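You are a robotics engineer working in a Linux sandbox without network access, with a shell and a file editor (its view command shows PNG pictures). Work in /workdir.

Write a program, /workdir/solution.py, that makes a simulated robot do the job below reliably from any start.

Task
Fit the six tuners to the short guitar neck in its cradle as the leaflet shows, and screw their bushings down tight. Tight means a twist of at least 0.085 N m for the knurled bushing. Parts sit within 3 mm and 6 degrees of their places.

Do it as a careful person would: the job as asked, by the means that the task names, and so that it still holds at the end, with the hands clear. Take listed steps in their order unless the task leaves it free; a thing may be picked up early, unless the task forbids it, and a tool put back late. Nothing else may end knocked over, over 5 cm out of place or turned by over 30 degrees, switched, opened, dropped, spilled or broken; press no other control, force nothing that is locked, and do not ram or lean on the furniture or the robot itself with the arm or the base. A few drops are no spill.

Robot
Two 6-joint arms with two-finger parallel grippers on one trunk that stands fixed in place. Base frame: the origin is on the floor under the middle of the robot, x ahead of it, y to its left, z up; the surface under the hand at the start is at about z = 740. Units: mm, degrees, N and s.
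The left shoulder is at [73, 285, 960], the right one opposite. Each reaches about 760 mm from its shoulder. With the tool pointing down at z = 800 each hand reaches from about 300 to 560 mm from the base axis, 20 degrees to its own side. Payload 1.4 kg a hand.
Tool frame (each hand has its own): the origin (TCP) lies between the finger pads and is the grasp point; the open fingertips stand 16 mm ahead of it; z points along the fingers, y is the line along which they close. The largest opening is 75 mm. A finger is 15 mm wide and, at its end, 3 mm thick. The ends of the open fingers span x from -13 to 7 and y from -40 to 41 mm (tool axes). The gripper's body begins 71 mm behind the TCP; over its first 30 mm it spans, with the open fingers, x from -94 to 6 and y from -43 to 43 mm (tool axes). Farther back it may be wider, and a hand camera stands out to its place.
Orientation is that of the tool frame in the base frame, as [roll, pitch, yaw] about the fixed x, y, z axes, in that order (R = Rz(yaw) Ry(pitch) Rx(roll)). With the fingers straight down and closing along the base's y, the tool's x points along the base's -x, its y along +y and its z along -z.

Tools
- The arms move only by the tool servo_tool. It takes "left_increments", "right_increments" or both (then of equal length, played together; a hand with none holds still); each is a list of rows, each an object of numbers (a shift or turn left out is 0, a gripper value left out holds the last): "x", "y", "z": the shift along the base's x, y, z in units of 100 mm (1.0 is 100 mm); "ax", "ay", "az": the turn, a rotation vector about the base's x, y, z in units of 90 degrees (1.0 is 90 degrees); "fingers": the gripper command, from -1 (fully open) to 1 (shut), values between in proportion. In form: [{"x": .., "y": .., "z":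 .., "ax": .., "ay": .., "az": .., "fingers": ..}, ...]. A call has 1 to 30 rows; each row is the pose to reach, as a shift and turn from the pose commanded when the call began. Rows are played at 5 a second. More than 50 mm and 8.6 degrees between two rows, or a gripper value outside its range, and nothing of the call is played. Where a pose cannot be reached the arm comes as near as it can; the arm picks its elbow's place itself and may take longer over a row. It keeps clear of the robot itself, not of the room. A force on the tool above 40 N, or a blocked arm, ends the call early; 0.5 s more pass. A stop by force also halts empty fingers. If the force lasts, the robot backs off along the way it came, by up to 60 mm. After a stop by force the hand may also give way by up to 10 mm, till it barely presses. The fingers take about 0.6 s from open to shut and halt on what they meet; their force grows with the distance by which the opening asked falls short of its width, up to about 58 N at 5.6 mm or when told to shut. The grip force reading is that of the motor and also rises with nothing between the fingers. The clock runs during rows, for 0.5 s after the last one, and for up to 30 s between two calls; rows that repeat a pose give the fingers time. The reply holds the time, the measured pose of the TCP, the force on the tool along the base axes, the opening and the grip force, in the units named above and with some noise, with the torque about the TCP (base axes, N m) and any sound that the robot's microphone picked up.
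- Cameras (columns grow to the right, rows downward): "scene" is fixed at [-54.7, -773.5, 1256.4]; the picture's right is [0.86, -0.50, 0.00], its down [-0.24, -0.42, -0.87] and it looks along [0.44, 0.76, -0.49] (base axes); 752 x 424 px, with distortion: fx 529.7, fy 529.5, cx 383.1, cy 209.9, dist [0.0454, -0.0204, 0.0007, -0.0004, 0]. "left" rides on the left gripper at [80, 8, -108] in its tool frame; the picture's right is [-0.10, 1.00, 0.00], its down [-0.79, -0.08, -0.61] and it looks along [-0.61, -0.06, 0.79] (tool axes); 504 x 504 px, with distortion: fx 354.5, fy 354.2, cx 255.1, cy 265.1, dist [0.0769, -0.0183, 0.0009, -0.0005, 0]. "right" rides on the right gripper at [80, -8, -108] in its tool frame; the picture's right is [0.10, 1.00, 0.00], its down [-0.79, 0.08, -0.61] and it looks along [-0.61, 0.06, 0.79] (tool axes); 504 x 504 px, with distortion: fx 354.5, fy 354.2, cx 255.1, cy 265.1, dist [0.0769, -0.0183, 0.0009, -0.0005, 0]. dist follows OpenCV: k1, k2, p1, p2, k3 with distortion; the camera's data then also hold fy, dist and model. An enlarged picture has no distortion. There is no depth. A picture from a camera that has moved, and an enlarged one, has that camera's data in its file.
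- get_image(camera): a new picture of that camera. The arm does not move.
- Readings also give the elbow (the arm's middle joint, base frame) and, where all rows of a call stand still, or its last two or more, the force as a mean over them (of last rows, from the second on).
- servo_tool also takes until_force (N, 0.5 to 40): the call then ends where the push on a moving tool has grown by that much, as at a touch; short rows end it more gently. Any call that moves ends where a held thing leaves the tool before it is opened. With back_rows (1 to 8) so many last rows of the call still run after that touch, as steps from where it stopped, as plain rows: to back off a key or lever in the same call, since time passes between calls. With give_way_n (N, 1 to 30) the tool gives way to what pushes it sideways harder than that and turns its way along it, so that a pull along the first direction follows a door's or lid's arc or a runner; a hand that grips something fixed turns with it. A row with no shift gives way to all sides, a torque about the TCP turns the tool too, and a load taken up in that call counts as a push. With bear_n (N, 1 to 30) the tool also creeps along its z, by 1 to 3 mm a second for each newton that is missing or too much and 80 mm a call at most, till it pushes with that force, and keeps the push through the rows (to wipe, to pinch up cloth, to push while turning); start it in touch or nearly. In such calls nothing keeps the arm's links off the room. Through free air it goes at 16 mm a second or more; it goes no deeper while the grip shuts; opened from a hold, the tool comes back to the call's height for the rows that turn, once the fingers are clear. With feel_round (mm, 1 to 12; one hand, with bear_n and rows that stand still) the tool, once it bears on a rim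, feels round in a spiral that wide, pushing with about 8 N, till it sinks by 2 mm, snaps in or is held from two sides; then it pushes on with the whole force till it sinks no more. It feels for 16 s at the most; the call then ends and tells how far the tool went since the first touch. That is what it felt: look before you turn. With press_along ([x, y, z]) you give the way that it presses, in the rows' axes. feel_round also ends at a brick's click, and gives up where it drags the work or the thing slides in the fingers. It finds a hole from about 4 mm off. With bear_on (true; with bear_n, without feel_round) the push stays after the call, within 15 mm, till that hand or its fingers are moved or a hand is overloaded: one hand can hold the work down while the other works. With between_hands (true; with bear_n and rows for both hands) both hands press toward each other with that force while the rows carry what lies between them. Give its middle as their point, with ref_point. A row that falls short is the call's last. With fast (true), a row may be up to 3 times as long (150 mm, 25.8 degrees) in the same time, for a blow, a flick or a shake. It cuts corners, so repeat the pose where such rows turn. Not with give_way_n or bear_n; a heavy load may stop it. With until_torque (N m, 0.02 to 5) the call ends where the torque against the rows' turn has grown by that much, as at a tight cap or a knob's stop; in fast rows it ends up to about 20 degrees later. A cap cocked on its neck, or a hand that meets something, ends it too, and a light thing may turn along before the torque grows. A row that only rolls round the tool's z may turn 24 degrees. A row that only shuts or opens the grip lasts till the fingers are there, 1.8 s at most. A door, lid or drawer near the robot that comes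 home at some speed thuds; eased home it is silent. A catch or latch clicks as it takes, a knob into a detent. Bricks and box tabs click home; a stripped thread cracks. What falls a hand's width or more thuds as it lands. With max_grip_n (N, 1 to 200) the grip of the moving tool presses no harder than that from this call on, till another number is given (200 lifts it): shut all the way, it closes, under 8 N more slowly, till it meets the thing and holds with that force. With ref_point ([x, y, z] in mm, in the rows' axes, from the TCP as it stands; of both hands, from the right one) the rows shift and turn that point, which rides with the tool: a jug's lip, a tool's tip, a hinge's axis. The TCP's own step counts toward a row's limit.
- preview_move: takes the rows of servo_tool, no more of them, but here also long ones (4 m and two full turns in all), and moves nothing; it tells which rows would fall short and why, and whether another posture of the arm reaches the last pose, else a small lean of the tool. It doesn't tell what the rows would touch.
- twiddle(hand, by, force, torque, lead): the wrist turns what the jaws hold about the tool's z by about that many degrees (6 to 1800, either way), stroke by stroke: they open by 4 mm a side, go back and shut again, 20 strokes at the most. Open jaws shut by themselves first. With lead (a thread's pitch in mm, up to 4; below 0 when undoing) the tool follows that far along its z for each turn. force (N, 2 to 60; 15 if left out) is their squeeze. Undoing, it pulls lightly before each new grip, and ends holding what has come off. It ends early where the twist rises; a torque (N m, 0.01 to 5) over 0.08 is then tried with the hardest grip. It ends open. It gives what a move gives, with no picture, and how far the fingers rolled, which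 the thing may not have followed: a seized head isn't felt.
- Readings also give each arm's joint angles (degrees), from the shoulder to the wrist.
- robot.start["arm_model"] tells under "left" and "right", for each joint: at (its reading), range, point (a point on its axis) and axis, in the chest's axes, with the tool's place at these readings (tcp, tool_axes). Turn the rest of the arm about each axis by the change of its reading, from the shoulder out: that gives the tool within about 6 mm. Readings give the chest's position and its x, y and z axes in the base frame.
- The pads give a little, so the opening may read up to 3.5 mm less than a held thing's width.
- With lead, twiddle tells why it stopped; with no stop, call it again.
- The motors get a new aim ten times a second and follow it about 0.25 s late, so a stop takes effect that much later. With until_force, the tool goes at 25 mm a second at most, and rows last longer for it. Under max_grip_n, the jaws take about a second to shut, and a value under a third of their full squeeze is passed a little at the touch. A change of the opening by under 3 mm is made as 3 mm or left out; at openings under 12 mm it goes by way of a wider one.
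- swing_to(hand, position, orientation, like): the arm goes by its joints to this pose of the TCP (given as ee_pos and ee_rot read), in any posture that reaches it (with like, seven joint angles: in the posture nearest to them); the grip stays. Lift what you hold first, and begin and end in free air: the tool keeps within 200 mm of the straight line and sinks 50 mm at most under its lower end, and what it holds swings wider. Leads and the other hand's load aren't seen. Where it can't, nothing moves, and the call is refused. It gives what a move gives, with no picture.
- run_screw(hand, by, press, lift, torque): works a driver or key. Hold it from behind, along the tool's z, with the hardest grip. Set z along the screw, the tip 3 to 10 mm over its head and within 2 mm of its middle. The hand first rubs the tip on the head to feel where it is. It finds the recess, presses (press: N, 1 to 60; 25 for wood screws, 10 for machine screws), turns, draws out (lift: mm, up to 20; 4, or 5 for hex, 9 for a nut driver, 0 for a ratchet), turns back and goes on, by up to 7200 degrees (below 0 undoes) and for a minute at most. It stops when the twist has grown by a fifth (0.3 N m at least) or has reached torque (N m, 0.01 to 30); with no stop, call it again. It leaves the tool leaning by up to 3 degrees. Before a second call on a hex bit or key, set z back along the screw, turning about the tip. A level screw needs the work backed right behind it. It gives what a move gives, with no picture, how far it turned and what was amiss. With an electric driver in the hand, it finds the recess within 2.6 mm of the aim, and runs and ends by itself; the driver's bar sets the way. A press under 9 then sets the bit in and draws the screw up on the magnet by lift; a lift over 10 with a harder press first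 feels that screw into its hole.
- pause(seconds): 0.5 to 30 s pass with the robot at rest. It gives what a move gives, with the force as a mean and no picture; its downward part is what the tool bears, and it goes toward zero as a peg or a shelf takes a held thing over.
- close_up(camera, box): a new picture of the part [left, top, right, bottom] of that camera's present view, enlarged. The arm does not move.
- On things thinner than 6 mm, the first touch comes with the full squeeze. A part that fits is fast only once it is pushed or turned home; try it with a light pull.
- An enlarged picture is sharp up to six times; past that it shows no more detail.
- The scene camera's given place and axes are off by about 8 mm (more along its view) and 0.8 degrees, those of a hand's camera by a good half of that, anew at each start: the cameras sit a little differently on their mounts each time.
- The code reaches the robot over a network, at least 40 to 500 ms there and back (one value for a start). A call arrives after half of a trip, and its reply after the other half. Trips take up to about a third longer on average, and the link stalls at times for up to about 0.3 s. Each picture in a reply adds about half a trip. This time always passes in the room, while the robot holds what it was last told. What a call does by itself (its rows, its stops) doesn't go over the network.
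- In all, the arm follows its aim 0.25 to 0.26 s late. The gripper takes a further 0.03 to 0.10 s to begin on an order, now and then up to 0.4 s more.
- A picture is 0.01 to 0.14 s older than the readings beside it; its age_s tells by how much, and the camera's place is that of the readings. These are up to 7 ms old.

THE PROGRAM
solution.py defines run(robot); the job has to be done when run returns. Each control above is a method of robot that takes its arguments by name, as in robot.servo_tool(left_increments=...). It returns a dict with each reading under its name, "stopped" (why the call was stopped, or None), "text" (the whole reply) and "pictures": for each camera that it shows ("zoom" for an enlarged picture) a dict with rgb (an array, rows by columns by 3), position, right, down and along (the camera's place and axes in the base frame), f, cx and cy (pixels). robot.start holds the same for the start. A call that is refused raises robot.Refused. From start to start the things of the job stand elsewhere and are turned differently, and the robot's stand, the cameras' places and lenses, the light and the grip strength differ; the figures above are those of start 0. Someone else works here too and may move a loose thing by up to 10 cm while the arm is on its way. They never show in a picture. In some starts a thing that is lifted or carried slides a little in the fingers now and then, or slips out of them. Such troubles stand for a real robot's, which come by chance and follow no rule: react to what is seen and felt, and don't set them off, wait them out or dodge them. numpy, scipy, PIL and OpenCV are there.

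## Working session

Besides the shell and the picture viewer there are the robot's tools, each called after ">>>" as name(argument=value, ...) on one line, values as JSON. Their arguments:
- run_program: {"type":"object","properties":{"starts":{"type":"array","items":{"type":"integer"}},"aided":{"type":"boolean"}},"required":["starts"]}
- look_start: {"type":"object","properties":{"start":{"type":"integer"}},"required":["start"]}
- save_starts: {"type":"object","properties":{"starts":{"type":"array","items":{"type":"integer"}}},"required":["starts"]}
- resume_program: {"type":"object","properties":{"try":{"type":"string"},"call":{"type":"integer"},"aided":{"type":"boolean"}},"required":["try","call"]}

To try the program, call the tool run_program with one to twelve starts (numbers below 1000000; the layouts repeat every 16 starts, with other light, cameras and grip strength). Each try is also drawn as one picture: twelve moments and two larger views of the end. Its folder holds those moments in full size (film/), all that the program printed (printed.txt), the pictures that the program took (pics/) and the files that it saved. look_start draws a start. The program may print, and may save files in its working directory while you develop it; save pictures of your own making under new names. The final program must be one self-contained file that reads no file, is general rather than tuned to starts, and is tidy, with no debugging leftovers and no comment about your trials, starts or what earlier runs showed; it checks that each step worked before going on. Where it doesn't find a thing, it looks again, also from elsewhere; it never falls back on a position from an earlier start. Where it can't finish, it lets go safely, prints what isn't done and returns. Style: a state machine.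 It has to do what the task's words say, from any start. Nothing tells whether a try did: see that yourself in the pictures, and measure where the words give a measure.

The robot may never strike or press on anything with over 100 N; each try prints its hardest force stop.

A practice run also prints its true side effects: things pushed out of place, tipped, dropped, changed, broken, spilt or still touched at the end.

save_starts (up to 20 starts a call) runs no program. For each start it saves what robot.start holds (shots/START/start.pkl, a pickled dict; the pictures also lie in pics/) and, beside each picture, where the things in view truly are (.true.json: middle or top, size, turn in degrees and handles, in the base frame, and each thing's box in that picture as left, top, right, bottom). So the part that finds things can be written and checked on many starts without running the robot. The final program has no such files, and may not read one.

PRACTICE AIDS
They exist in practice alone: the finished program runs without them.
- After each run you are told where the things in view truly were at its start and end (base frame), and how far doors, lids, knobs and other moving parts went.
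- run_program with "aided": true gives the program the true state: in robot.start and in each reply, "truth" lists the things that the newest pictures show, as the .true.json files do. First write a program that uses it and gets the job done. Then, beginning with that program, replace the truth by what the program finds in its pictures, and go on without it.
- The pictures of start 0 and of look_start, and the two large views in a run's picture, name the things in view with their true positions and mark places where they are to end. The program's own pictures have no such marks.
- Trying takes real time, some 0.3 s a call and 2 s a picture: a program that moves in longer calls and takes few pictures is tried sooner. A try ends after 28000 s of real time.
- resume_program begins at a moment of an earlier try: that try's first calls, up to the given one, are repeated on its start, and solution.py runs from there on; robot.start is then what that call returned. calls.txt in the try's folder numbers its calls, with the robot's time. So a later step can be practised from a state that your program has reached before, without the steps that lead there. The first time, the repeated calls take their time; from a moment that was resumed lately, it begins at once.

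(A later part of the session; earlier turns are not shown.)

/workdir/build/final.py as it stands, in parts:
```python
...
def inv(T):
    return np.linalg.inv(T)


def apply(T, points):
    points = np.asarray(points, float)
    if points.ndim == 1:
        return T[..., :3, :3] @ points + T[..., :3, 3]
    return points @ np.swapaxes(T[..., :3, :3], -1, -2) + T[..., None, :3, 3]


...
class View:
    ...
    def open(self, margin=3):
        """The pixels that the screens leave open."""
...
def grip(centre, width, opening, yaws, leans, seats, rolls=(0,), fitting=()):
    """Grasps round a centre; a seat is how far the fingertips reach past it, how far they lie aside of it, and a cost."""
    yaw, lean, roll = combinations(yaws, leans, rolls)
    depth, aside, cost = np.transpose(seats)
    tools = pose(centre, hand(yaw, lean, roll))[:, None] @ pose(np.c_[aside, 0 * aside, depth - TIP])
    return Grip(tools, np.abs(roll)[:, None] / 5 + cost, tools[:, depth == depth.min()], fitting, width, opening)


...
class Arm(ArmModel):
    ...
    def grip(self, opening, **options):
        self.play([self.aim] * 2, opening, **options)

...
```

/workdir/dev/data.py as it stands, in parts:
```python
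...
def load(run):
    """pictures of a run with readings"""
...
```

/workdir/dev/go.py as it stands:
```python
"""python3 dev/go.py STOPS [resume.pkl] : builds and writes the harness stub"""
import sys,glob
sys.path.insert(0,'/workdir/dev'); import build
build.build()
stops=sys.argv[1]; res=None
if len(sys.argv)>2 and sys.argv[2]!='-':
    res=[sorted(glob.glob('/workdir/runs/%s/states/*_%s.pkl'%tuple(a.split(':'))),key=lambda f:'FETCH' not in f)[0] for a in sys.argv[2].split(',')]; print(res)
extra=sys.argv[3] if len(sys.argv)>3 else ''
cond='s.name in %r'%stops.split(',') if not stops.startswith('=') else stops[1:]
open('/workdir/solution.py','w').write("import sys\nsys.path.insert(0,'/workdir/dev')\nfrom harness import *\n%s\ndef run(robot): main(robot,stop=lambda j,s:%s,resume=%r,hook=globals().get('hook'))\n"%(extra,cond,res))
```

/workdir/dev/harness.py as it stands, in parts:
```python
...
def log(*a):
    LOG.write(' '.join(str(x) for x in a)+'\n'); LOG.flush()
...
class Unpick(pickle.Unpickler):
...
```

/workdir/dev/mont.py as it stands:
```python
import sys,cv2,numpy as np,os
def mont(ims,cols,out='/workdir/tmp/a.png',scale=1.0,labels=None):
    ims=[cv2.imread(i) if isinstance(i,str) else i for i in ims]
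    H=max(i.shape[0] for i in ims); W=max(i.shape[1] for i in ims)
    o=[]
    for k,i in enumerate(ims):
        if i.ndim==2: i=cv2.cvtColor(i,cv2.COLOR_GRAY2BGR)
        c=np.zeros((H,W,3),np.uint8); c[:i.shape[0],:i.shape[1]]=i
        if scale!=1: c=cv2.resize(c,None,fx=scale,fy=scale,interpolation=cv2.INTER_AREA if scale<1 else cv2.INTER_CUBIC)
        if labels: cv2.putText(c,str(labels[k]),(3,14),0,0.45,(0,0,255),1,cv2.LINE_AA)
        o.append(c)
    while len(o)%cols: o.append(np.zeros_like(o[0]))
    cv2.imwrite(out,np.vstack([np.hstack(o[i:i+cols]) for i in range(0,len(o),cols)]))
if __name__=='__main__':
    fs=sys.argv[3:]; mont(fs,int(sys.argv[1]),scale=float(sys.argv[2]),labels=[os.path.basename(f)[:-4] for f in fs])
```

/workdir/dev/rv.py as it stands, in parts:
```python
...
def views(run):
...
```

```bash
cd /workdir; cat src/2_arm.py; grep -c . runs/066_start313/calls.txt; tail -1 runs/066_start313/calls.txt; cat dev/seq.py; python3 dev/seq.py 066_start313 12 2>&1 | cut -c1-200 | head -40
```

```text
# ---------------------------------------------------------------- arms

ARM_BASE = {"left": np.array([60.0, 300.0, 960.0]), "right": np.array([60.0, -300.0, 960.0])}
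JOINT_LOW = np.array([-148, -88, 16.5, -88, -88, -118])
JOINT_HIGH = np.array([148, 118, 175, 88, 88, 118.0])
STRAIGHT, FOLDING = np.degrees(np.arctan2(60, 245)), np.array([0, -0.5, 1, -0.5, 0, 0])
WRIST_TO_TCP = np.array([44, 0, 166.3])
FRICTION_LAG = np.array([0.12, 0.33, 0.28, 0.7, 0.48, 0.65])
BACKLASH = 0.06
SAG = np.array([0, 0.05, 0.02, 0.55, 0.7, 0])
HOME = np.array([0, 20, 100, 60, 0, 0.0])
OPEN = 75.0
# Likely size of an arm's errors: joint offsets, further sag per N m, shift of its tool, turn of its stand,
# shift and turn of its camera.
ERROR_SPREAD = np.concatenate([(1, 1, 1, 4, 2, 3), (0.01, 0.04, 0.04, 0.3, 0.4, 0.01),
                               (15, 8, 8, 0.5, 1.5, 0.01), (4, 4, 4, 0.6, 0.6, 0.6)])


def chain(side, q):
    """Joint origins, joint axes and tool pose for joint angles q."""
    q = np.asarray(q, float)
    R1 = about(Z, q[..., 0])
    R2 = R1 @ about(Y, q[..., 1])
    R3 = R2 @ about(Y, q[..., 2] - 90)
    R4 = R3 @ about(Y, q[..., 3] - 90)
    R5 = R4 @ about(X, -q[..., 4])
    R6 = R5 @ about(Z, -q[..., 5]) @ DOWN
    shoulder = ARM_BASE[side] + R1 @ [20, 0, 0]
    elbow = shoulder + R2 @ [0, 0, 264]
    knuckle = elbow + R3 @ [245, 0, 60]
    wrist = knuckle + R4 @ [0, 0, -74]
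    origins = np.stack([np.broadcast_to(ARM_BASE[side], wrist.shape), shoulder, elbow, knuckle, wrist, wrist], -2)
    axes = np.stack([R1[..., 2], R1[..., 1], R1[..., 1], R1[..., 1], -R4[..., 0], -R5[..., 2]], -2)
    return origins, axes, pose(wrist + R6 @ WRIST_TO_TCP, R6)


def forward(side, q):
    return chain(side, q)[2]


def inverse(side, T):
    """Joint angles for tool poses; where the arm is too short, it stretches out toward them."""
    R = T[..., :3, :3]
    wrist = T[..., :3, 3] - R @ WRIST_TO_TCP - ARM_BASE[side]
    q1 = bearing(wrist)
    M = about(Z, -q1) @ R @ DOWN
    pitch = np.arctan2(M[..., 0, 2], M[..., 2, 2])
    u = np.hypot(wrist[..., 0], wrist[..., 1]) - 20 + 74 * np.sin(pitch)
    v = wrist[..., 2] + 74 * np.cos(pitch)
    forearm = np.hypot(245, 60)
    bend = np.arccos(np.clip((u * u + v * v - 264 ** 2 - forearm ** 2) / (2 * 264 * forearm), -1, 0.999))
    q2 = np.arctan2(u, v) - np.arctan2(forearm * np.sin(bend), 264 + forearm * np.cos(bend))
    q3 = bend + np.radians(STRAIGHT)
    q5, q6 = np.arcsin(np.clip(M[..., 1, 2], -1, 1)), -np.arctan2(M[..., 1, 0], M[..., 1, 1])
    return np.stack([q1, *np.degrees([q2, q3, pitch + np.pi - q2 - q3, q5, q6])], -1)


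def gravity(origins, axes, tool):
    """Torque of the arm's own weight on each joint, N m."""
    links = (origins[..., 1:4, :] + origins[..., 2:5, :]) / 2
    wrist_and_hand = origins[..., 4:, :] + np.array([[20], [80]]) * tool[..., None, :3, 2]
    weights = np.triu(np.ones((6, 5)), -1) * np.array([1.4, 1.0, 0.45, 0.4, 0.6]) * 9.81e-3
    levers = weights @ np.concatenate([links, wrist_and_hand], -2) - weights.sum(1)[:, None] * origins
    return (np.cross(levers, -Z) * axes).sum(-1)


def joint_step(origins, axes, tool, shift):
    """The turns of the joints that would shift the tool, were its motion linear in them."""
    motion = np.concatenate([np.cross(axes, tool[..., None, :3, 3] - origins), 1000 * axes], -1)
    damped = motion @ np.swapaxes(motion, -1, -2) + 100 * np.eye(6)
    return np.degrees(np.linalg.solve(damped, motion[..., :3] @ shift[:, None])[..., 0])


def camera_pose(picture):
    u, _, v = np.linalg.svd(np.transpose([picture["right"], picture["down"], picture["along"]]))
    return pose(picture["position"], u @ v)


class ArmModel:
    """One arm's readings, and the errors that lie between them and where the tool really is."""

    def __init__(self, side, start):
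        self.side = side
        self.errors, self.slack = np.zeros(len(ERROR_SPREAD)), np.zeros(6)
        self.given_mount = inv(self.read_pose(start)) @ camera_pose(start["pictures"][side])
        self.q = inverse(side, self.read_pose(start))
        self.note(start)

    def read_pose(self, reply):
        rotation = Rotation.from_euler("xyz", reply[self.side + "_ee_rot"], degrees=True)
        return pose(reply[self.side + "_ee_pos"], rotation.as_matrix())

    def note(self, reply):
        self.note_pose(self.read_pose(reply))
        self.width = reply[self.side + "_gripper_width"]
        self.force = np.array(reply.get(self.side + "_mean force", reply[self.side + "_wrist_force"]))

    def note_pose(self, T):
        q = inverse(self.side, T)
        self.slack = np.clip(self.slack + (q - self.q) / 0.15, -1, 1)
        self.q = q

    def real(self, q):
        """The angles at which the joints really stand for readings q."""
        links = chain(self.side, q)
        return q + self.errors[:6] + (SAG + self.errors[6:12]) * gravity(*links) + joint_step(*links, self.errors[12:15])

    def stand(self):
        return pose(ARM_BASE[self.side], turn(self.errors[15:18])) @ pose(-ARM_BASE[self.side])

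    def tool_at(self, q, slack=0):
        return self.stand() @ forward(self.side, self.real(q) - BACKLASH * slack)

    def tool(self):
        return self.tool_at(self.q, self.slack)

    def mount(self):
        return nudged(self.given_mount, self.errors[18:])

    def joints(self, T):
        """The joint readings at which the tool really has the given poses, or comes nearest to them.

        The elbow's error grows in inverse proportion to its bend, which makes a quadratic equation for the bend."""
        real = inverse(self.side, inv(self.stand()) @ T)
        q = inverse(self.side, shifted(inv(self.stand()) @ T, -self.errors[12:15])) - self.errors[:6]
        for _ in range(2):
            error = self.real(q) - q
            half, pull = (real[..., 2:3] - STRAIGHT) / 2, error[..., 2:3] * (q[..., 2:3] - STRAIGHT)
            bend = np.sqrt(np.maximum(half ** 2, pull)) + np.sqrt(np.maximum(half ** 2 - pull, 0))
            q = real - error + (bend + error[..., 2:3] - 2 * half) * FOLDING
        return q

    def margin(self, T):
        """How far the joints stay from their limits at the given poses; below zero where out of reach."""
        q = self.joints(T)
        q = np.array([q, self.real(q)])
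        short = length((self.stand() @ forward(self.side, q[1]) - T)[..., :3, 3])
        return np.minimum(np.minimum(q - JOINT_LOW, JOINT_HIGH - q).min((0, -1)), np.where(short > 1.5, -short, np.inf))
1571
1571 2902.6 s servo_tool
"""python3 seq.py run : stations of a final run (groups of pictures from about the same place)"""
import json,glob,sys,numpy as np
groups=[]
for f in sorted(glob.glob('/workdir/runs/%s/pics/*_zoom.json'%sys.argv[1]),key=lambda s:int(s.split('/')[-1].split('_')[0])):
    n=int(f.split('/')[-1].split('_')[0]); d=json.load(open(f)); p=np.array(d['position']); a=np.array(d['along'])
    if groups and np.linalg.norm(groups[-1][1][:2]-p[:2])<15 and a@groups[-1][2]>0.99: groups[-1][0].append(n)
    else: groups.append(([n],p,a))
for ns,p,a in groups:
    if len(ns)>=int(sys.argv[2]): print(ns[0],ns[-1],len(ns),p.round(),a.round(2), ns if len(sys.argv)>3 else '')
221 519 122 [220.  40. 900.] [ 0.86  0.04 -0.5 ] 
684 714 14 [ 389.  -28. 1037.] [ 0.14 -0.09 -0.99] 
873 1161 122 [322.  34. 984.] [ 0.05 -0.42 -0.91] 
```

```bash
cd /workdir; python3 dev/go.py '=s.name in ("FINISH","SCREW") or (j.neck_seated and j.troubles>=4) or j.robot.last["clock"]>2400' - "import harness; harness.VERBOSE=2"; cat solution.py
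```

```text
import sys
sys.path.insert(0,'/workdir/dev')
from harness import *
import harness; harness.VERBOSE=2
def run(robot): main(robot,stop=lambda j,s:s.name in ("FINISH","SCREW") or (j.neck_seated and j.troubles>=4) or j.robot.last["clock"]>2400,resume=None,hook=globals().get('hook'))
```

>>> run_program(starts=[313,312], aided=true)

```text
start 313: the program ran to its end; ended at 961 s after 548 calls; force stops 0; side effects: none; picture: runs/067_start313/film.png
truly, at the start (base frame, mm): short guitar neck middle [491.0, 256.0, 753.0], turned -93.0 degrees; sealed tuner middle [683.0, -214.0, 760.0], turned -46.0 degrees; sealed tuner middle [359.0, -314.0, 760.0], turned -124.0 degrees; sealed tuner middle [387.0, -210.0, 769.0], turned -180.0 degrees; sealed tuner middle [455.0, -199.0, 769.0], turned -76.0 degrees; sealed tuner middle [243.0, -233.0, 760.0], turned -97.0 degrees; sealed tuner middle [570.0, -194.0, 760.0], turned 55.0 degrees; knurled bushing middle [580.0, -84.0, 746.0], turned 118.0 degrees; knurled bushing middle [569.0, -4.0, 746.0], turned 122.0 degrees; knurled bushing middle [446.0, -137.0, 755.0], turned -135.0 degrees; knurled bushing middle [455.0, -87.0, 746.0], turned -87.0 degrees; knurled bushing middle [423.0, -97.0, 746.0], turned -135.0 degrees; knurled bushing middle [492.0, -138.0, 755.0], turned -21.0 degrees; neck cradle middle [367.0, 220.0, 765.0], turned -90.0 degrees; tuner board middle [407.0, -185.0, 749.0], turned -90.0 degrees
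truly, at the end (base frame, mm): short guitar neck middle [366.0, 213.0, 790.0], turned -90.0 degrees; sealed tuner middle [328.0, -5.0, 785.0], turned 90.0 degrees; sealed tuner middle [406.0, 37.0, 785.0], turned -90.0 degrees; sealed tuner middle [406.0, -46.0, 785.0], turned -91.0 degrees; sealed tuner middle [405.0, -4.0, 785.0], turned -90.0 degrees; sealed tuner middle [328.0, -47.0, 785.0], turned 90.0 degrees; sealed tuner middle [327.0, 38.0, 785.0], turned 90.0 degrees; knurled bushing middle [342.0, 38.0, 798.0], turned 74.0 degrees; knurled bushing middle [343.0, -5.0, 798.0], turned 151.0 degrees; knurled bushing middle [390.0, -4.0, 798.0], turned -150.0 degrees; knurled bushing middle [343.0, -46.0, 798.0], turned -89.0 degrees; knurled bushing middle [390.0, -47.0, 798.0], turned -133.0 degrees; knurled bushing middle [391.0, 37.0, 798.0], turned -34.0 degrees; tuner board middle [407.0, -185.0, 749.0], turned -90.0 degrees; neck cradle middle [367.0, 220.0, 765.0], turned -90.0 degrees; carton middle [367.0, 710.0, 750.0], turned 0.0 degrees
[548 t=960 real=1238 pics=219]

start 312: the program ran to its end; ended at 942 s after 491 calls; force stops 0; side effects: none; picture: runs/067_start312/film.png
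truly, at the start (base frame, mm): short guitar neck middle [523.0, 279.0, 753.0], turned -96.0 degrees; sealed tuner middle [238.0, -4.0, 760.0], turned 7.0 degrees; sealed tuner middle [350.0, -266.0, 760.0], turned 27.0 degrees; sealed tuner middle [387.0, -160.0, 769.0], turned 180.0 degrees; sealed tuner middle [424.0, -161.0, 769.0], turned 1.0 degrees; sealed tuner middle [543.0, -242.0, 760.0], turned 177.0 degrees; sealed tuner middle [573.0, -101.0, 760.0], turned -137.0 degrees; knurled bushing middle [292.0, 38.0, 746.0], turned -161.0 degrees; knurled bushing middle [234.0, -142.0, 746.0], turned 26.0 degrees; knurled bushing middle [408.0, -56.0, 746.0], turned 122.0 degrees; knurled bushing middle [459.0, -107.0, 755.0], turned 142.0 degrees; knurled bushing middle [378.0, -108.0, 755.0], turned -79.0 degrees; knurled bushing middle [506.0, -56.0, 746.0], turned -77.0 degrees; neck cradle middle [367.0, 270.0, 765.0], turned -90.0 degrees; tuner board middle [407.0, -135.0, 749.0], turned -90.0 degrees; tuner leaflet middle [719.0, 145.0, 873.0], turned -90.0 degrees
truly, at the end (base frame, mm): short guitar neck middle [367.0, 261.0, 790.0], turned -90.0 degrees; sealed tuner middle [328.0, 87.0, 785.0], turned 89.0 degrees; sealed tuner middle [328.0, 3.0, 785.0], turned 89.0 degrees; sealed tuner middle [328.0, 45.0, 785.0], turned 89.0 degrees; sealed tuner middle [406.0, 45.0, 785.0], turned -90.0 degrees; sealed tuner middle [406.0, 3.0, 785.0], turned -89.0 degrees; sealed tuner middle [406.0, 87.0, 785.0], turned -89.0 degrees; knurled bushing middle [343.0, 45.0, 798.0], turned -162.0 degrees; knurled bushing middle [375.0, -41.0, 747.0], turned -25.0 degrees; knurled bushing middle [408.0, -56.0, 746.0], turned 122.0 degrees; knurled bushing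 middle [459.0, -107.0, 755.0], turned 142.0 degrees; knurled bushing middle [378.0, -108.0, 755.0], turned -79.0 degrees; knurled bushing middle [506.0, -56.0, 746.0], turned -77.0 degrees; tuner board middle [407.0, -135.0, 749.0], turned -90.0 degrees; neck cradle middle [367.0, 270.0, 765.0], turned -90.0 degrees; tuner leaflet middle [719.0, 145.0, 873.0], turned -90.0 degrees
Trouble in FETCH: the right arm was stopped: stopped in row 5 (right hand): the held thing left the tool; the commanded pose is now the measured one
Trouble in SEAT_TUNER: the tuner has slid in the fingers
Trouble in LAY_NECK: the left arm was stopped: stopped in row 6 (left hand): the held thing left the tool; the commanded pose is now the measured one
Trouble in CARRY: the right arm was stopped: stopped in row 4 (right hand): the held thing left the tool; the commanded pose is now the measured one
[491 t=942 real=1175 pics=208]
```

```bash
cd /workdir; cp tmp/solution_066.py solution.py; grep -E "^==|PRINT|examine|take cost|check_tuner|check_bush|stock" runs/067_start312/log.txt | cut -c1-190 | awk 'NR>30' | head -190
```

```text
  take cost 0.0 right w 17 [ 543.4 -227.7  760.3] t179.8 b86 q [ 3. 59. 67. 54. -2. 94.]
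== CARRY [110 t=223 real=256 pics=59]
== SEAT_TUNER [112 t=228 real=265 pics=60]
  check_tuner True [-0.8  0.4 -0.3 -0.1  0.1  0.2] | tune[406, 3, 785] y-90 t0
== FETCH [124 t=244 real=287 pics=64]
  examine [504. -99. 756.] v65 B0.14 T0.18 -> nothing
  stock v64 right parts 12 dropped []
  take cost 0.0 right w 17 [ 424.4 -173.   768.9] t179.2 b91 q [ 12.  37. 107.  35.  -3.  98.]
PRINT Trouble in FETCH: the right arm was stopped: stopped in row 5 (right hand): the held thing left the tool; the commanded pose is now the measured one
== RECOVER [136 t=266 real=311 pics=69]
== INSPECT [138 t=270 real=314 pics=69]
  check_tuner True [-0.6  0.2 -0.4 -0.6 -0.2  0.8] | tune[406, 3, 785] y-90 t0
== SEARCH [140 t=272 real=318 pics=70]
  examine [ 474. -151.  756.] v71 B0.54 T0.35 -> nothing
  examine [ 447. -156.  756.] v72 B0.45 T0.71 -> tuner [ 479.  -155.2  758. ] t92.0 b-169 | tune[460, -140, 758] y-167 t90
  examine [505. -97. 756.] v73 B0.13 T0.17 -> nothing
  examine [311. -96. 756.] v74 B0.13 T0.04 -> nothing
  examine [351. -96. 756.] v75 B0.17 T0.14 -> nothing
  stock v70 right parts 12 dropped []
== FETCH [147 t=277 real=345 pics=76]
  stock v76 right parts 12 dropped []
  take cost 0.0 right w 17 [ 355.4 -275.7  760. ] t179.4 b117 q [ -4.  29. 123.  28.  -3.  57.]
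== CARRY [159 t=312 real=369 pics=80]
== SEAT_TUNER [161 t=316 real=375 pics=81]
  check_tuner True [ 0.1  0.2 -0.1 -0.3 -0.1 -0.3] | tune[328, 4, 785] y90 t0
== FETCH [173 t=332 real=399 pics=85]
  stock v85 right parts 12 dropped []
  take cost 0.0 right w 17 [ 387.8 -147.1  768.4] t179.3 b-90 q [ 31.  38. 104.  38.  -2. -61.]
== CARRY [184 t=352 real=419 pics=89]
== SEAT_TUNER [186 t=356 real=426 pics=90]
  check_tuner True [ 0.1  0.  -0.2  0.  -0.2 -0.8] | tune[328, 45, 785] y89 t0
== FETCH [198 t=372 real=448 pics=94]
  examine [198.  32. 747.] v95 B0.34 T0.35 -> nothing
  stock v94 left parts 12 dropped []
  take cost 0.0 left w 17 [241.4 -15.7 760.9] t179.7 b97 q [-64.  42.  97.  38.  -0.  19.]
== CARRY [211 t=401 real=479 pics=99]
== SEAT_TUNER [214 t=406 real=488 pics=100]
  check_tuner True [-0.1  0.4 -0.  -0.2 -0.3 -0.5] | tune[328, 87, 785] y90 t0
== FETCH [226 t=423 real=515 pics=104]
  examine [506. -93. 756.] v105 B0.17 T0.25 -> nothing
  stock v104 right parts 12 dropped []
  take cost 3.3 right w 17 [560.9 -86.8 760.1] t154.9 b133 q [25. 72. 39. 59. 22. 68.]
== CARRY [241 t=458 real=554 pics=109]
== SEAT_TUNER [243 t=465 real=564 pics=110]
PRINT Trouble in SEAT_TUNER: the tuner has slid in the fingers
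== RECOVER [274 t=507 real=634 pics=124]
== CARRY [275 t=511 real=638 pics=124]
== SEAT_TUNER [277 t=514 real=644 pics=125]
  check_tuner True [-1.3 -0.1 -0.2  0.3  0.   0.7] | tune[406, 87, 785] y-89 t0
== FETCH [289 t=531 real=669 pics=129]
  examine [431. -89. 756.] v130 B0.18 T0.19 -> nothing
  stock v129 left parts 11 dropped [array([ 462., -142.,  756.])]
== SEARCH [294 t=546 real=691 pics=131]
  examine [ 498. -170.  756.] v132 B0.63 T0.37 -> nothing
  examine [509. -71. 747.] v133 B0.43 T0.15 -> nothing
  examine [ 312. -101.  756.] v134 B0.18 T0.10 -> nothing
  examine [ 302. -196.  747.] v135 B0.25 T0.22 -> nothing
  examine [ 351. -101.  756.] v136 B0.21 T0.17 -> nothing
  examine [ 429. -103.  756.] v137 B0.22 T0.16 -> nothing
  stock v131 right parts 11 dropped []
== SEARCH [304 t=559 real=731 pics=138]
  examine [ 499. -174.  756.] v139 B0.55 T0.50 -> nothing
  stock v138 right parts 11 dropped []
== SEARCH [307 t=582 real=740 pics=140]
  examine [ 475. -177.  756.] v141 B0.46 T0.77 -> tuner [ 503.8 -176.6  758. ] t90.9 b-168 | tune[483, -160, 758] y-165 t90
  stock v140 right parts 12 dropped []
== FETCH [310 t=588 real=749 pics=142]
  stock v142 left parts 12 dropped []
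  take cost 8.5 left w 5 [ 496.1 -138.   763.4] t130.1 b103 q [-41.  63.  67.   3.  27.  25.]
== CARRY [322 t=621 real=785 pics=146]
== FETCH [331 t=638 real=803 pics=149]
  stock v149 left parts 12 dropped []
== SURVEY [334 t=644 real=811 pics=150]
== FETCH [343 t=660 real=829 pics=154]
  stock v154 left parts 12 dropped []
  take cost 3.2 left w 17 [451.4 305.5 757.5] t155.3 b-180 q [  0.  30. 122.   1.  -1.   1.]
== CARRY [354 t=682 real=851 pics=158]
== SEAT_TUNER [356 t=687 real=858 pics=159]
  check_tuner True [-1.  -0.1 -0.5  0.3  0.1  0. ] | tune[406, 45, 785] y-90 t0
== INSPECT [368 t=703 real=884 pics=163]
  check_tuner True [-0.7 -0.1 -0.3  0.2  0.3  0.4] | tune[406, 87, 785] y-89 t0
  check_tuner True [-0.7  0.5 -0.1 -0.5  0.3  0.2] | tune[406, 4, 785] y-90 t0
  check_tuner True [ 0.1 -0.   0.1 -0.6  0.2 -1.2] | tune[328, 45, 785] y89 t0
  check_tuner True [-0.   0.7  0.6 -0.1  0.5 -0.1] | tune[328, 4, 785] y90 t0
  check_tuner True [-0.1 -0.1 -0.1 -0.4 -0.  -0.6] | tune[328, 87, 785] y90 t0
  check_tuner True [-0.7 -0.2 -0.3 -0.5  0.6  0.3] | tune[406, 45, 785] y-90 t0
== LAY_NECK [371 t=708 real=890 pics=164]
  take cost 0.1 left w 47 [526.  287.4 759. ] t170.0 b-97 q [ -0.  53.  77.  47. -11. -83.]
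PRINT Trouble in LAY_NECK: the left arm was stopped: stopped in row 6 (left hand): the held thing left the tool; the commanded pose is now the measured one
== RECOVER [384 t=736 real=916 pics=168]
== SURVEY [387 t=742 real=921 pics=168]
== INSPECT [397 t=763 real=948 pics=172]
  check_tuner True [-0.5  0.1 -0.3 -0.5 -0.6  0.3] | tune[406, 87, 785] y-89 t0
  check_tuner True [-0.6  1.3 -0.1  0.5 -0.1 -0.8] | tune[406, 4, 785] y-90 t0
  check_tuner True [ 0.6  1.  -0.1  0.7 -0.1  0.4] | tune[328, 45, 785] y89 t0
  check_tuner True [ 0.7  1.4 -0.1  0.3 -0.4  0.7] | tune[328, 4, 785] y90 t0
  check_tuner True [ 0.4  0.2  0.  -0.  -0.1 -0.5] | tune[328, 87, 785] y90 t0
  check_tuner True [-0.5  0.2 -0.3  0.  -0.3 -0.2] | tune[406, 45, 785] y-90 t0
== LAY_NECK [399 t=770 real=956 pics=173]
  take cost 0.1 left w 47 [530.8 291.7 759.1] t170.0 b-96 q [  0.  54.  75.  48. -11. -83.]
== INSPECT [439 t=837 real=1043 pics=189]
  check_tuner True [-0.9  0.1 -0.4  0.7  0.1  0.7] | tune[406, 87, 785] y-89 t0
  check_tuner True [-0.7  0.4 -0.4  0.4 -0.4  0.9] | tune[406, 3, 785] y-89 t0
  check_tuner True [ 0.1  0.1 -0.2  0.5 -0.1 -0.8] | tune[328, 45, 785] y89 t0
  check_tuner True [ 0.3  0.3 -0.3  0.4  0.1 -0.4] | tune[328, 3, 785] y89 t0
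  check_tuner True [-0.1 -0.1 -0.3  0.7 -0.1 -0.2] | tune[328, 87, 785] y89 t0
  check_tuner True [-0.9  0.1 -0.4  0.4  0.   0.5] | tune[406, 45, 785] y-90 t0
== FETCH [442 t=842 real=1050 pics=190]
  examine [292. -71. 747.] v191 B0.33 T0.12 -> nothing
  stock v190 right parts 12 dropped []
  examine [314. -69. 747.] v194 B0.28 T0.36 -> nothing
  stock v193 left parts 12 dropped []
  take cost 4.1 left w 13 [292.4  38.2 757.3] t164.8 b47 q [-64.  40. 107.  35. -15.  69.]
== CARRY [461 t=890 real=1106 pics=198]
== SET_BUSHING [464 t=895 real=1114 pics=199]
  check_bushing 5 v202  [343.9  45.3 789.7] t0.1 b-0 | bush[343, 45, 798] y-162 t0
== FETCH [476 t=912 real=1139 pics=203]
  stock v203 right parts 12 dropped []
  take cost 0.1 right w 13 [ 235.5 -140.7  756.1] t178.5 b104 q [ 32.  14. 149.  16.  -1. 106.]
== CARRY [488 t=937 real=1168 pics=207]
PRINT Trouble in CARRY: the right arm was stopped: stopped in row 4 (right hand): the held thing left the tool; the commanded pose is now the measured one
== RECOVER [491 t=942 real=1175 pics=208]
```

```bash
cd /workdir; grep -E "sink|take cost" runs/067_start313/log.txt | cut -c1-170 | head -60
```

```text
  take cost 0.0 right w 17 [ 388.1 -196.8  768.9] t179.8 b90 q [ 11.  29. 119.  30.   2. 104.]
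  sink 4.5 True lag [ 0.3 -0.2  0.5] F [-0.85 -0.48  1.55] before 1.3
  take cost 0.0 right w 17 [ 442.5 -201.8  769. ] t179.7 b-166 q [15. 47. 86. 45.  2.  4.]
  sink 4.5 True lag [-0.1 -0.2  0.4] F [-1.22 -1.31  1.39] before 1.1
  take cost 0.4 right w 17 [ 349.2 -306.7  759.4] t174.9 b146 q [ -4.  27. 126.  22.   5.  33.]
  sink 4.5 True lag [ 0.4 -0.   1.2] F [2.08 1.36 4.72] before 0.8
  take cost 1.3 right w 17 [ 577.5 -198.5  759.1] t159.8 b146 q [13. 62. 60. 42. 16. 48.]
  sink 4.5 True lag [-0.5 -0.7  2. ] F [-2.61 -3.23  6.68] before 1.8
  take cost 7.0 right w 17 [ 233.2 -233.   759.6] t164.7 b173 q [ 13.  27. 133.  33.  -3.  22.]
  take cost 0.0 right w 17 [ 400.5 -331.4  758.8] t179.5 b-90 q [  3.  32. 118.  29.   2. -84.]
  sink 4.5 True lag [0.1 0.2 0.4] F [-1.5  -0.98  1.47] before 1.1
  take cost 7.0 right w 17 [ 666.8 -227.6  754.3] t130.3 b-135 q [  1.  65.  67.   6. -30. -29.]
  take cost 0.0 left w 17 [266.1  97.9 759. ] t179.5 b91 q [-52.  28. 124.  25.  -0.  38.]
  sink 4.5 True lag [-0.2 -0.1  0.3] F [-0.09 -0.39  1.53] before 0.9
  take cost 0.1 left w 47 [492.  267.9 759.3] t170.0 b-93 q [  5.  48.  89.  40.  10. -80.]
  take cost 0.1 right w 13 [424.2 -97.4 756.4] t178.2 b120 q [24. 45. 95. 37.  1. 86.]
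  sink 3.5 True lag [-0.3  0.2  0.2] F [-0.71  0.15  2.31] before 1.3
  sink 7.5 True lag [-0.6  0.3 -0.5] F [0.68 0.04 1.28] before 1.3
  take cost 20.4 right w 13 [441.4 -21.6 756.7] t179.0 b168 q [33. 63. 59. 56.  1. 48.]
  take cost 0.1 right w 13 [ 447.1 -138.2  766.3] t179.0 b180 q [22. 51. 79. 47.  2. 24.]
  sink 3.5 True lag [-0.1  0.   0.8] F [-0.32  0.09  2.03] before 0.5
  sink 7.5 True lag [0.1 0.2 1.1] F [-0.79  0.04  1.68] before 0.5
  take cost 0.7 right w 13 [ 491.9 -136.9  767.6] t178.3 b148 q [17. 57. 68. 52.  1. 51.]
  sink 3.5 True lag [-0.5  0.3 -0. ] F [-0.01 -0.16  1.61] before 1.6
  sink 7.5 True lag [-0.6 -0.   0.3] F [-0.35 -0.84  1.16] before 1.6
  take cost 4.2 right w 13 [580.1 -86.7 757.4] t170.2 b-46 q [  26.   66.   53.   51.   -3. -105.]
  sink 3.5 True lag [1.  1.3 2.1] F [-3.13 -5.02  2.82] before 0.1
  sink 7.5 True lag [ 0.6  0.8 -0.8] F [1.33 1.61 1.38] before 0.1
  take cost 6.1 left w 13 [566.1  -2.  758.7] t161.8 b34 q [-39.  67.  55.  40. -11. 111.]
  sink 3.5 True lag [ 0.6 -0.9 -1.1] F [ 0.48 -2.23  0.39] before 0.0
  sink 7.5 True lag [ 0.4 -0.7  0.3] F [-0.74  0.83  1.06] before 0.0
  take cost 10.9 right w 13 [ 497.7 -342.2  752.1] t131.3 b-169 q [-10.  36. 131. -35. -14. -11.]
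  take cost 0.1 right w 13 [ 397.6 -334.   756.3] t178.1 b-180 q [ -5.  38. 107.  32.   1.  -3.]
  sink 3.5 True lag [-0.  -0.4  0.6] F [-0.16 -0.18  2.29] before 1.7
  sink 7.5 True lag [ 0.  -0.1 -0.5] F [ 0.14 -0.4   1.83] before 1.7
```

```bash
cd /workdir; sed -n '/== FETCH \[226/,/== FETCH \[289/p' runs/067_start312/log.txt | cut -c1-230
```

```text
== FETCH [226 t=423 real=515 pics=104]
  examine [506. -93. 756.] v105 B0.17 T0.25 -> nothing
  stock v104 right parts 12 dropped []
  sight True v106 T0.87 [563.2 -89.  740.1] t0.3 b-47 moved [-0.   0.1  0.1] | tune[573, -101, 760] y-137 t0
  take cost 3.3 right w 17 [560.9 -86.8 760.1] t154.9 b133 q [25. 72. 39. 59. 22. 68.]
       line None by [  8.1 -10.2 -31.7] err [-0.3  0.5  0.2 -0.1 -0.1  0.3] F [-2.2  -0.7   1.31]
  track TUNER True v107 T0.79 [562.4 -90.2 739.4] t0.2 b-47 moved [-0.8 -1.2 -0.7  0.   0.1 -0.2]
       line None by [  1.7  -4.2 -11.4] err [ 1.3 -1.  -0.7 -0.1  0.  -0.1] F [-5.11 -2.21  1.36]
       creep None by [-0.1 -0.2 -5.1] err [ 0.6 -0.  -0.3 -0.1  0.  -0.2] F [-0.62 -0.11  1.41]
  track TUNER True v108 T0.84 [562.8 -91.  738.6] t0.1 b-47 moved [ 0.4 -0.8 -0.8  0.   0.1 -0.1]
    grip 0 w16.8 err [ 0.8 -0.4 -1.3] F [-6.55 -2.85  1.38]
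       line None by [-0.4 -0.4 10.6] err [ 0.5  0.6 -1.7 -0.1 -0.1 -0.1] F [ 5.3  3.5 -2.2]
       line None by [-0.6 -0.6 56.7] err [ 0.2  0.7 -0.1  0.1 -0.2  0. ] F [-6.61 -2.7  -0.15]
  took w16.8 [241 t=458 real=554 pics=109]
== CARRY [241 t=458 real=554 pics=109]
  hold v109 T0.73 w16.8 offset [ 5.   0.1 18.9] change [-0.4  0.3 -0.1 -0.2  0.2  0. ] at [563.9 -90.6 804.2] t0.7 b-47 | tune[574, -101, 826] y-137 t1
  destination [392.4  88.  768.6] t0.0 b-0 q [52. 53. 71. 39. 18. 48.]
== SEAT_TUNER [243 t=465 real=564 pics=110]
  hold v110 T0.75 w16.8 offset [ 5.   0.  18.9] change [-0.  -0.   0.  -0.2  0.1 -0.4] at [390.8  89.4 801.6] t0.6 b0 | tune[403, 90, 822] y-90 t0
    local v110 T0.75 C0.66 [ 1.1 -0.8  0.9  0.1 -0.  -0.2]
       line None by [  2.6  -2.3 -17.1] err [-1.4 -0.3 -2.4 -0.2  0.  -0.1] F [-1.15 -1.52  1.13]
  hold v111 T0.76 w16.8 offset [ 4.9  0.1 18.8] change [-0.1 -0.  -0.  -0.2 -0.1 -0.3] at [392.5  86.8 781.6] t0.2 b-1 | tune[405, 86, 803] y-91 t0
    local v111 T0.76 C0.66 [ 0.6 -0.6  0.3  0.   0.  -0.1]
       line None by [ 0.7  0.4 -5.6] err [-0.1  1.2 -0.3  0.  -0.2  0. ] F [-3.26 -4.44  0.76]
  hold v112 T0.76 w16.8 offset [ 5.   0.  18.9] change [-0.1 -0.1  0.  -0.  -0.1 -0.5] at [393.5  88.4 775.2] t0.0 b-0 | tune[407, 88, 797] y-90 t0
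    local v112 T0.76 C0.65 [ 0.4 -0.4  0.2  0.   0.  -0. ]
       creep None by [-0.7 -0.8 -2.3] err [-0.1  0.7  1.9 -0.2 -0.   0.1] F [-0.4  0.1  1.2]
       creep None by [ 0.1 -0.7 -8.4] err [-0.7 -0.7  1.9 -0.1 -0.   0.2] F [0.73 3.15 7.82]
  sink 4.5 False lag [-0.7 -0.7  1.9] F [0.73 3.15 7.82] before 1.2
  hold v113 T0.82 w16.8 offset [ 5.   0.  18.9] change [-0.  -0.1 -0.  -0.  -0.2 -0.2] at [392.4  86.9 767.9] t0.2 b-0 | tune[406, 87, 790] y-90 t0
    local v113 T0.82 C0.69 [ 0.4 -0.6  0.   0.   0.  -0.1]
       line None by [ 0.5  0.5 15.7] err [-0.   0.6  1.1  0.1 -0.2  0.1] F [ 0.   0.4 -3.4]
  hold v114 T0.73 w16.8 offset [ 5.9  0.  17.7] change [ 0.1 -0.   0.2 -0.2 -0.  -0.3] at [391.9  88.  785.3] t0.4 b-0 | tune[407, 87, 806] y-90 t0
    local v114 T0.73 C0.65 [-0.1  0.1  0.6  0.1 -0.  -0. ]
       line None by [ 0.4  0.2 -9. ] err [-0.2  0.5  0.4  0.2  0.1  0.2] F [-0.27 -0.46  1.64]
  hold v115 T0.76 w16.8 offset [ 5.8 -0.  17.7] change [ 0.  -0.   0.1 -0.1 -0.1 -0.3] at [392.3  88.5 776.1] t0.1 b-0 | tune[408, 88, 797] y-90 t0
    local v115 T0.76 C0.61 [-0.3  0.   0.3  0.  -0.  -0. ]
       creep None by [-0.2 -0.5 -3.2] err [-0.2  0.3  0.3  0.1  0.   0. ] F [ 0.1 -0.6  1.9]
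       creep None by [ 0.2 -0.3 -6.8] err [ 0.1  0.2  2.5  0.  -0.  -0. ] F [-0.3   0.59  5.96]
  sink 4.5 False lag [0.1 0.2 2.5] F [-0.3   0.59  5.96] before 1.9
  hold v116 T0.83 w16.8 offset [ 5.9 -0.1 17.7] change [ 0.1 -0.1  0.2 -0.1 -0.1 -0.1] at [392.5  88.  768.6] t0.3 b-1 | tune[408, 87, 790] y-90 t0
    local v116 T0.83 C0.63 [-0.2 -0.3  0.1  0.   0.  -0.1]
       line None by [-0.2 -0.3 15.1] err [ 2.3  2.2  2.8  0.4 -0.4 -0.1] F [-1.7 -1.8 -1.7]
  hold v117 T0.71 w16.8 offset [ 6.5 -0.2 16.3] change [-0.  -0.1  0.1 -0.1  0.7 -0.4] at [393.1  89.1 787.6] t0.7 b-0 | tune[409, 89, 808] y-90 t0
    local v117 T0.71 C0.69 [ 0.  -0.6 -0.   0.   0.  -0.1]
       line None by [ -0.8  -1.7 -12. ] err [-0.7 -0.9 -0.7 -0.4  0.3  0.1] F [ 0.   -0.06  1.9 ]
  hold v118 T0.73 w16.8 offset [ 6.6 -0.1 16.5] change [ 0.2 -0.1  0.2 -0.3  0.2 -0.2] at [391.9  86.5 774.2] t0.1 b-0 | tune[408, 86, 794] y-90 t1
    local v118 T0.73 C0.62 [-0.2  0.   0.4  0.  -0.  -0. ]
       creep None by [ 0.3  1.5 -1.2] err [-1.3 -1.3 -0.2 -0.3 -0.   0.1] F [-1.1 -2.4  2.8]
       creep None by [ 1.3  1.3 -6.3] err [ 0.5 -0.8  2.9 -0.2 -0.3 -0.1] F [0.64 0.88 7.53]
  sink 4.5 False lag [ 0.5 -0.8  2.9] F [0.64 0.88 7.53] before 2.8
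  hold v119 T0.79 w16.8 offset [ 6.8 -0.1 16.6] change [ 0.3 -0.1  0.3 -0.2  0.  -0.4] at [393.3  87.4 769. ] t0.6 b-0 | tune[409, 87, 790] y-90 t1
    local v119 T0.79 C0.63 [-0.  -0.2 -0.2  0.   0.  -0. ]
       line None by [-0.7  0.3 14.4] err [-0.8  0.2  1.4 -0.  -0.   0.1] F [-0.1 -0.2 -3.2]
  hold v120 T0.75 w16.8 offset [ 7.4 -0.4 15.1] change [ 0.2 -0.2  0.2  0.2  0.9 -0.8] at [390.6  87.8 785.7] t1.1 b-0 | tune[407, 88, 804] y-90 t0
    local v120 T0.75 C0.64 [ 0.7 -0.4  0.6  0.1 -0.  -0.1]
       line None by [ 2.3 -0.4 -9.4] err [-1.4 -0.6 -0.7 -0.1  0.2  0. ] F [ 0.16 -0.45  1.55]
  hold v121 T0.72 w16.8 offset [ 7.4 -0.4 15.1] change [ 0.1 -0.2  0.2  0.2  0.9 -1. ] at [392.4  86.9 775.6] t0.3 b-0 | tune[409, 87, 795] y-91 t1
    local v121 T0.72 C0.65 [ 0.3 -0.5  0.2  0.   0.  -0.1]
       creep None by [ 1.   0.5 -2.8] err [-1.  -1.   0.5 -0.3  0.4  0.1] F [-3.  -3.2  0.1]
       creep None by [ 1.  1. -7.] err [ 0.9 -0.6  4.1 -0.1 -0.5  0. ] F [-1.24  0.77  8.38]
  sink 4.5 False lag [ 0.9 -0.6  4.1] F [-1.24  0.77  8.38] before 0.1
  hold v122 T0.72 w16.8 offset [ 7.4 -0.3 15.1] change [ 0.2 -0.1  0.2  0.   1.  -0.8] at [394.9  87.2 769.8] t0.6 b-1 | tune[411, 87, 790] y-91 t2
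    local v122 T0.72 C0.65 [ 0.7 -0.9 -0.5  0.   0.  -0.1]
       line None by [-1.6 -0.1 13.4] err [ 0.8  1.3  1.5  0.3 -0.2  0. ] F [-0.5 -0.6 -2.8]
  hold v123 T0.75 w16.8 offset [ 7.8 -0.4 14.6] change [ 0.3 -0.2  0.3 -0.1  1.  -0.6] at [393.6  88.7 784.9] t0.7 b-0 | tune[411, 88, 804] y-91 t1
PRINT Trouble in SEAT_TUNER: the tuner has slid in the fingers
== RECOVER [274 t=507 real=634 pics=124]
       line None by [-0.  -0.7 65. ] err [-0.9 -1.  -0.5 -0.3  0.2 -0.1] F [ 0.35  0.78 -2.63]
== CARRY [275 t=511 real=638 pics=124]
  hold v124 T0.71 w16.8 offset [ 5.1  0.  18.6] change [-2.7  0.4  4.   0.2 -0.8  0.5] at [397.4  87.  846.7] t0.8 b-1 | tune[411, 86, 868] y-91 t1
  destination [392.4  88.  768.6] t0.0 b-0 q [52. 53. 72. 39. 18. 48.]
== SEAT_TUNER [277 t=514 real=644 pics=125]
  hold v125 T0.80 w16.8 offset [ 5.1 -0.1 18.7] change [-0.  -0.1  0.1 -0.  -0.1 -0.3] at [392.8  86.7 802.9] t0.2 b-0 | tune[408, 85, 824] y-90 t0
    local v125 T0.80 C0.57 [-0.9  0.6  0.5  0.  -0.   0.1]
       line None by [ -1.4   1.9 -18.8] err [ 1.1 -1.1 -0.9 -0.1 -0.1 -0. ] F [-0.59 -0.69  1.61]
  hold v126 T0.75 w16.8 offset [ 5.2  0.1 18.7] change [ 0.1  0.   0.1 -0.3 -0.3 -0.5] at [392.8  87.8 782.6] t0.4 b0 | tune[408, 86, 804] y-90 t0
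    local v126 T0.75 C0.65 [-0.8  0.6  0.1  0.  -0.   0.1]
       line None by [-1.2  0.9 -6.8] err [ 0.5 -0.5  0.1  0.  -0.1 -0.2] F [-2.94 -4.55  0.8 ]
  hold v127 T0.75 w16.8 offset [ 5.1  0.1 18.7] change [-0.   0.   0.  -0.3 -0.2 -0.5] at [392.6  88.1 775.7] t0.1 b-1 | tune[408, 87, 797] y-91 t0
    local v127 T0.75 C0.59 [-0.9  0.2 -0.  -0.  -0.   0.1]
       creep None by [-1.2  0.2 -3.1] err [ 1.3  0.5  1.9  0.3 -0.3 -0.3] F [0.3 0.8 2. ]
       creep None by [-1.3 -0.5 -8.4] err [-0.  -0.1  2.3  0.  -0.1 -0.2] F [0.32 0.04 5.23]
  sink 4.5 True lag [-0.  -0.1  2.3] F [0.32 0.04 5.23] before 2.0
       creep None by [-0.8  0.1 -3.8] err [ 0.8 -0.1  3.5  0.  -0.1 -0.2] F [1.2 1.4 8.2]
    grip 28 w27.7 err [ 0.9 -1.   3.3] F [-2.9  -4.45  6.36]
       line None by [-3.6  1.1 11.7] err [ 0.5  0.4 -1.6 -0.2  0.1 -0. ] F [ 0.6  0.1 -2.5]
       line None by [-10.   -0.1  33.2] err [ 0.3  1.2  0.6  0.2  0.  -0.1] F [ 0.88  0.74 -1.98]
    local v128 C0.65 [-0.6  0.7  0.6  0.  -0.   0.1]
  track TUNER True v128 C0.65 T0.75 [390.4  88.7 765.1] t0.3 b0 moved [-1.3 -0.1 -0.2  0.3  0.   0.7]
  check_tuner True [-1.3 -0.1 -0.2  0.3  0.   0.7] | tune[406, 87, 785] y-89 t0
== FETCH [289 t=531 real=669 pics=129]
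```

```bash
cd /workdir; python3 - <<'E'
import pickle,numpy as np
V=pickle.load(open('runs/067_start312/views.pkl','rb'))
print(V[112].keys())
for t in V[112]['truth'][:3]: print(t)
for n in range(108,129):
    T=[t for t in V[n]['truth'] if 'sealed' in t['name'] and np.hypot(t['centre'][0]-406,t['centre'][1]-87)<25]
    print(n,V[n]['call'],[(t['centre'],t.get('yaw'),t.get('tilt')) for t in T])
E
```

```text
dict_keys(['f', 'cx', 'cy', 'side', 'q', 'slack', 'width', 'errors', 'mount', 'call', 'truth', 'point', 'size', 'fits', 'pic'])
{'name': 'short guitar neck', 'centre': [523.0, 279.0, 753.0], 'size': [596.0, 75.0, 26.0], 'yaw': -96.0, 'tilt': 0, 'foot_top_z': [740.0, 766.0]}
{'name': 'sealed tuner', 'centre': [328.0, 87.0, 785.0], 'size': [19.0, 48.0, 40.0], 'yaw': 90.0, 'tilt': 0, 'foot_top_z': [765.0, 805.0]}
{'name': 'sealed tuner', 'centre': [328.0, 4.0, 785.0], 'size': [19.0, 48.0, 40.0], 'yaw': 90.0, 'tilt': 0, 'foot_top_z': [765.0, 805.0]}
108 238 []
109 242 []
110 244 [([403.0, 90.0, 822.0], -90.0, 0)]
111 246 [([405.0, 86.0, 803.0], -91.0, 0)]
112 248 [([407.0, 88.0, 797.0], -90.0, 0)]
113 251 [([406.0, 87.0, 790.0], -90.0, 0)]
114 253 [([407.0, 87.0, 806.0], -90.0, 0)]
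115 255 [([408.0, 88.0, 797.0], -90.0, 0)]
116 258 [([408.0, 87.0, 790.0], -90.0, 0)]
117 260 [([409.0, 89.0, 808.0], -90.0, 0)]
118 262 [([408.0, 86.0, 794.0], -90.0, 1)]
119 265 [([409.0, 87.0, 790.0], -90.0, 1)]
120 267 [([407.0, 88.0, 804.0], -90.0, 0)]
121 269 [([409.0, 87.0, 795.0], -91.0, 1)]
122 272 [([411.0, 87.0, 790.0], -91.0, 2)]
123 274 [([411.0, 88.0, 804.0], -91.0, 1)]
124 276 [([411.0, 86.0, 868.0], -91.0, 1)]
125 278 [([408.0, 85.0, 824.0], -90.0, 0)]
126 280 [([408.0, 86.0, 804.0], -90.0, 0)]
127 282 [([408.0, 87.0, 797.0], -91.0, 0)]
128 289 [([406.0, 87.0, 785.0], -89.0, 0)]
```

```bash
cd /workdir; cat > dev/q1.py <<'E'
import glob,re,pickle,sys,numpy as np
from dv import *
import harness
from harness import Unpick
rows=[]
for d in sorted(glob.glob('/workdir/runs/05[489]_*')+glob.glob('/workdir/runs/06[1-57]_*')):
    try: L=open(d+'/log.txt').read()
    except: continue
    for m in re.finditer(r'== (SEAT_TUNER|SET_BUSHING) \[(\d+) [^\n]*\n(.*?)(?=\n== )',L,re.S):
        sinks=re.findall(r'sink ([\d.]+) (\w+) lag \[([^\]]*)\] F \[([^\]]*)\] before (\S+)',m.group(3))
        if not sinks: continue
        try: j,_=Unpick(open('%s/states/%s_%s.pkl'%(d,m.group(1),m.group(2)),'rb')).load()
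        except Exception as e: continue
        g=inv(j.hold.offset); up=g[2,:3]; lean=np.degrees(np.arctan2(-up[0],-up[2]))
        corners=apply(g,np.array([[-6.8,0,14.2],[5.2,0,14.2]]))
        s=sinks[0] if m.group(1)=='SEAT_TUNER' else sinks[0]
        score=float(s[2].split()[2])/2+(float(s[3].split()[2])-float(s[4]))/8
        rows.append((m.group(1),lean,corners[:,2].min(),score,sum(x[1]=='False' for x in sinks),j.hold.arm.side,j.hold.grip.width,d[14:],m.group(2),j.place))
pickle.dump(rows,open('/workdir/tmp/sinks.pkl','wb'))
for k in('SEAT_TUNER','SET_BUSHING'):
    R=[r for r in rows if r[0]==k]; print(k,len(R))
    for lo,hi in((-40,-17.5),(-17.5,-12.5),(-12.5,-7.5),(-7.5,-2.5),(-2.5,2.5),(2.5,7.5),(7.5,12.5),(12.5,17.5),(17.5,22.5),(22.5,40)):
        S=[r for r in R if lo<=r[1]<hi]
        if S: print(' lean',lo,hi,'n',len(S),'corner %.1f'%np.mean([r[2] for r in S]),'score %.2f'%np.median([r[3] for r in S]),'first-miss %.2f'%np.mean([r[4]>0 for r in S]),'misses',sorted([r[4] for r in S if r[4]]))
R=[r for r in rows if r[0]=='SEAT_TUNER']
for lo,hi in((0,4),(4,4.5),(4.5,5),(5,5.5),(5.5,6),(6,6.5),(6.5,7),(7,8),(8,20)):
    S=[r for r in R if lo<=r[2]<hi]
    if S: print(' corner',lo,hi,'n',len(S),'score %.2f'%np.median([r[3] for r in S]),'first-miss %.2f'%np.mean([r[4]>0 for r in S]),sorted([r[4] for r in S if r[4]]))
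for r in rows:
    if r[4]>=3: print(r)
E
cd dev; python3 q1.py 2>&1 | cut -c1-220
```

```text
SEAT_TUNER 72
 lean -17.5 -12.5 n 1 corner 6.0 score 1.27 first-miss 0.00 misses []
 lean -7.5 -2.5 n 2 corner 6.8 score 0.40 first-miss 0.00 misses []
 lean -2.5 2.5 n 56 corner 7.0 score 0.33 first-miss 0.14 misses [1, 1, 1, 1, 1, 1, 1, 2]
 lean 2.5 7.5 n 5 corner 5.3 score 1.09 first-miss 0.40 misses [1, 3]
 lean 7.5 12.5 n 1 corner 5.3 score 0.47 first-miss 0.00 misses []
 lean 12.5 17.5 n 2 corner 4.8 score 1.31 first-miss 0.00 misses []
 lean 17.5 22.5 n 1 corner 3.8 score 1.61 first-miss 0.00 misses []
 lean 22.5 40 n 4 corner 4.9 score 1.67 first-miss 0.50 misses [1, 4]
SET_BUSHING 48
 lean -17.5 -12.5 n 7 corner 2.1 score 1.41 first-miss 0.43 misses [1, 9, 13]
 lean -12.5 -7.5 n 2 corner 2.3 score 0.61 first-miss 0.00 misses []
 lean -7.5 -2.5 n 2 corner 1.5 score 0.86 first-miss 0.50 misses [6]
 lean -2.5 2.5 n 35 corner 2.3 score 0.76 first-miss 0.31 misses [1, 1, 1, 1, 1, 1, 1, 1, 1, 2, 4]
 lean 2.5 7.5 n 1 corner 3.2 score -0.27 first-miss 0.00 misses []
 lean 7.5 12.5 n 1 corner -0.2 score -0.45 first-miss 0.00 misses []
 corner 0 4 n 2 score 1.58 first-miss 0.00 []
 corner 4 4.5 n 2 score 1.73 first-miss 0.50 [4]
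 corner 4.5 5 n 1 score 1.09 first-miss 0.00 []
 corner 5 5.5 n 6 score 0.64 first-miss 0.33 [1, 3]
 corner 5.5 6 n 9 score 0.92 first-miss 0.22 [1, 2]
 corner 6 6.5 n 10 score 0.30 first-miss 0.10 [1]
 corner 6.5 7 n 14 score 0.25 first-miss 0.07 [1]
 corner 7 8 n 22 score 0.43 first-miss 0.18 [1, 1, 1, 1]
 corner 8 20 n 6 score -0.38 first-miss 0.17 [1]
('SET_BUSHING', np.float64(0.9633340128452167), np.float64(5.182441180093546), 1.83625, 4, 'right', 13, '061_start212', '448', 1)
('SET_BUSHING', np.float64(-4.397887343373985), np.float64(2.234260423338153), 1.30375, 6, 'right', 13, '061_start212', '567', 4)
('SEAT_TUNER', np.float64(6.091979124832817), np.float64(5.035155743035229), 2.2075, 3, 'right', 17, '061_start213', '189', 2)
('SET_BUSHING', np.float64(-14.259441488067667), np.float64(2.4671834699685746), 2.145, 13, 'right', 13, '065_start224', '761', 5)
('SET_BUSHING', np.float64(-15.043176467063654), np.float64(2.3494499232166906), 2.37125, 9, 'right', 13, '065_start224', '857', 5)
('SEAT_TUNER', np.float64(25.268999223872452), np.float64(4.1514464887904285), 1.7774999999999999, 4, 'right', 17, '067_start312', '243', 0)
```

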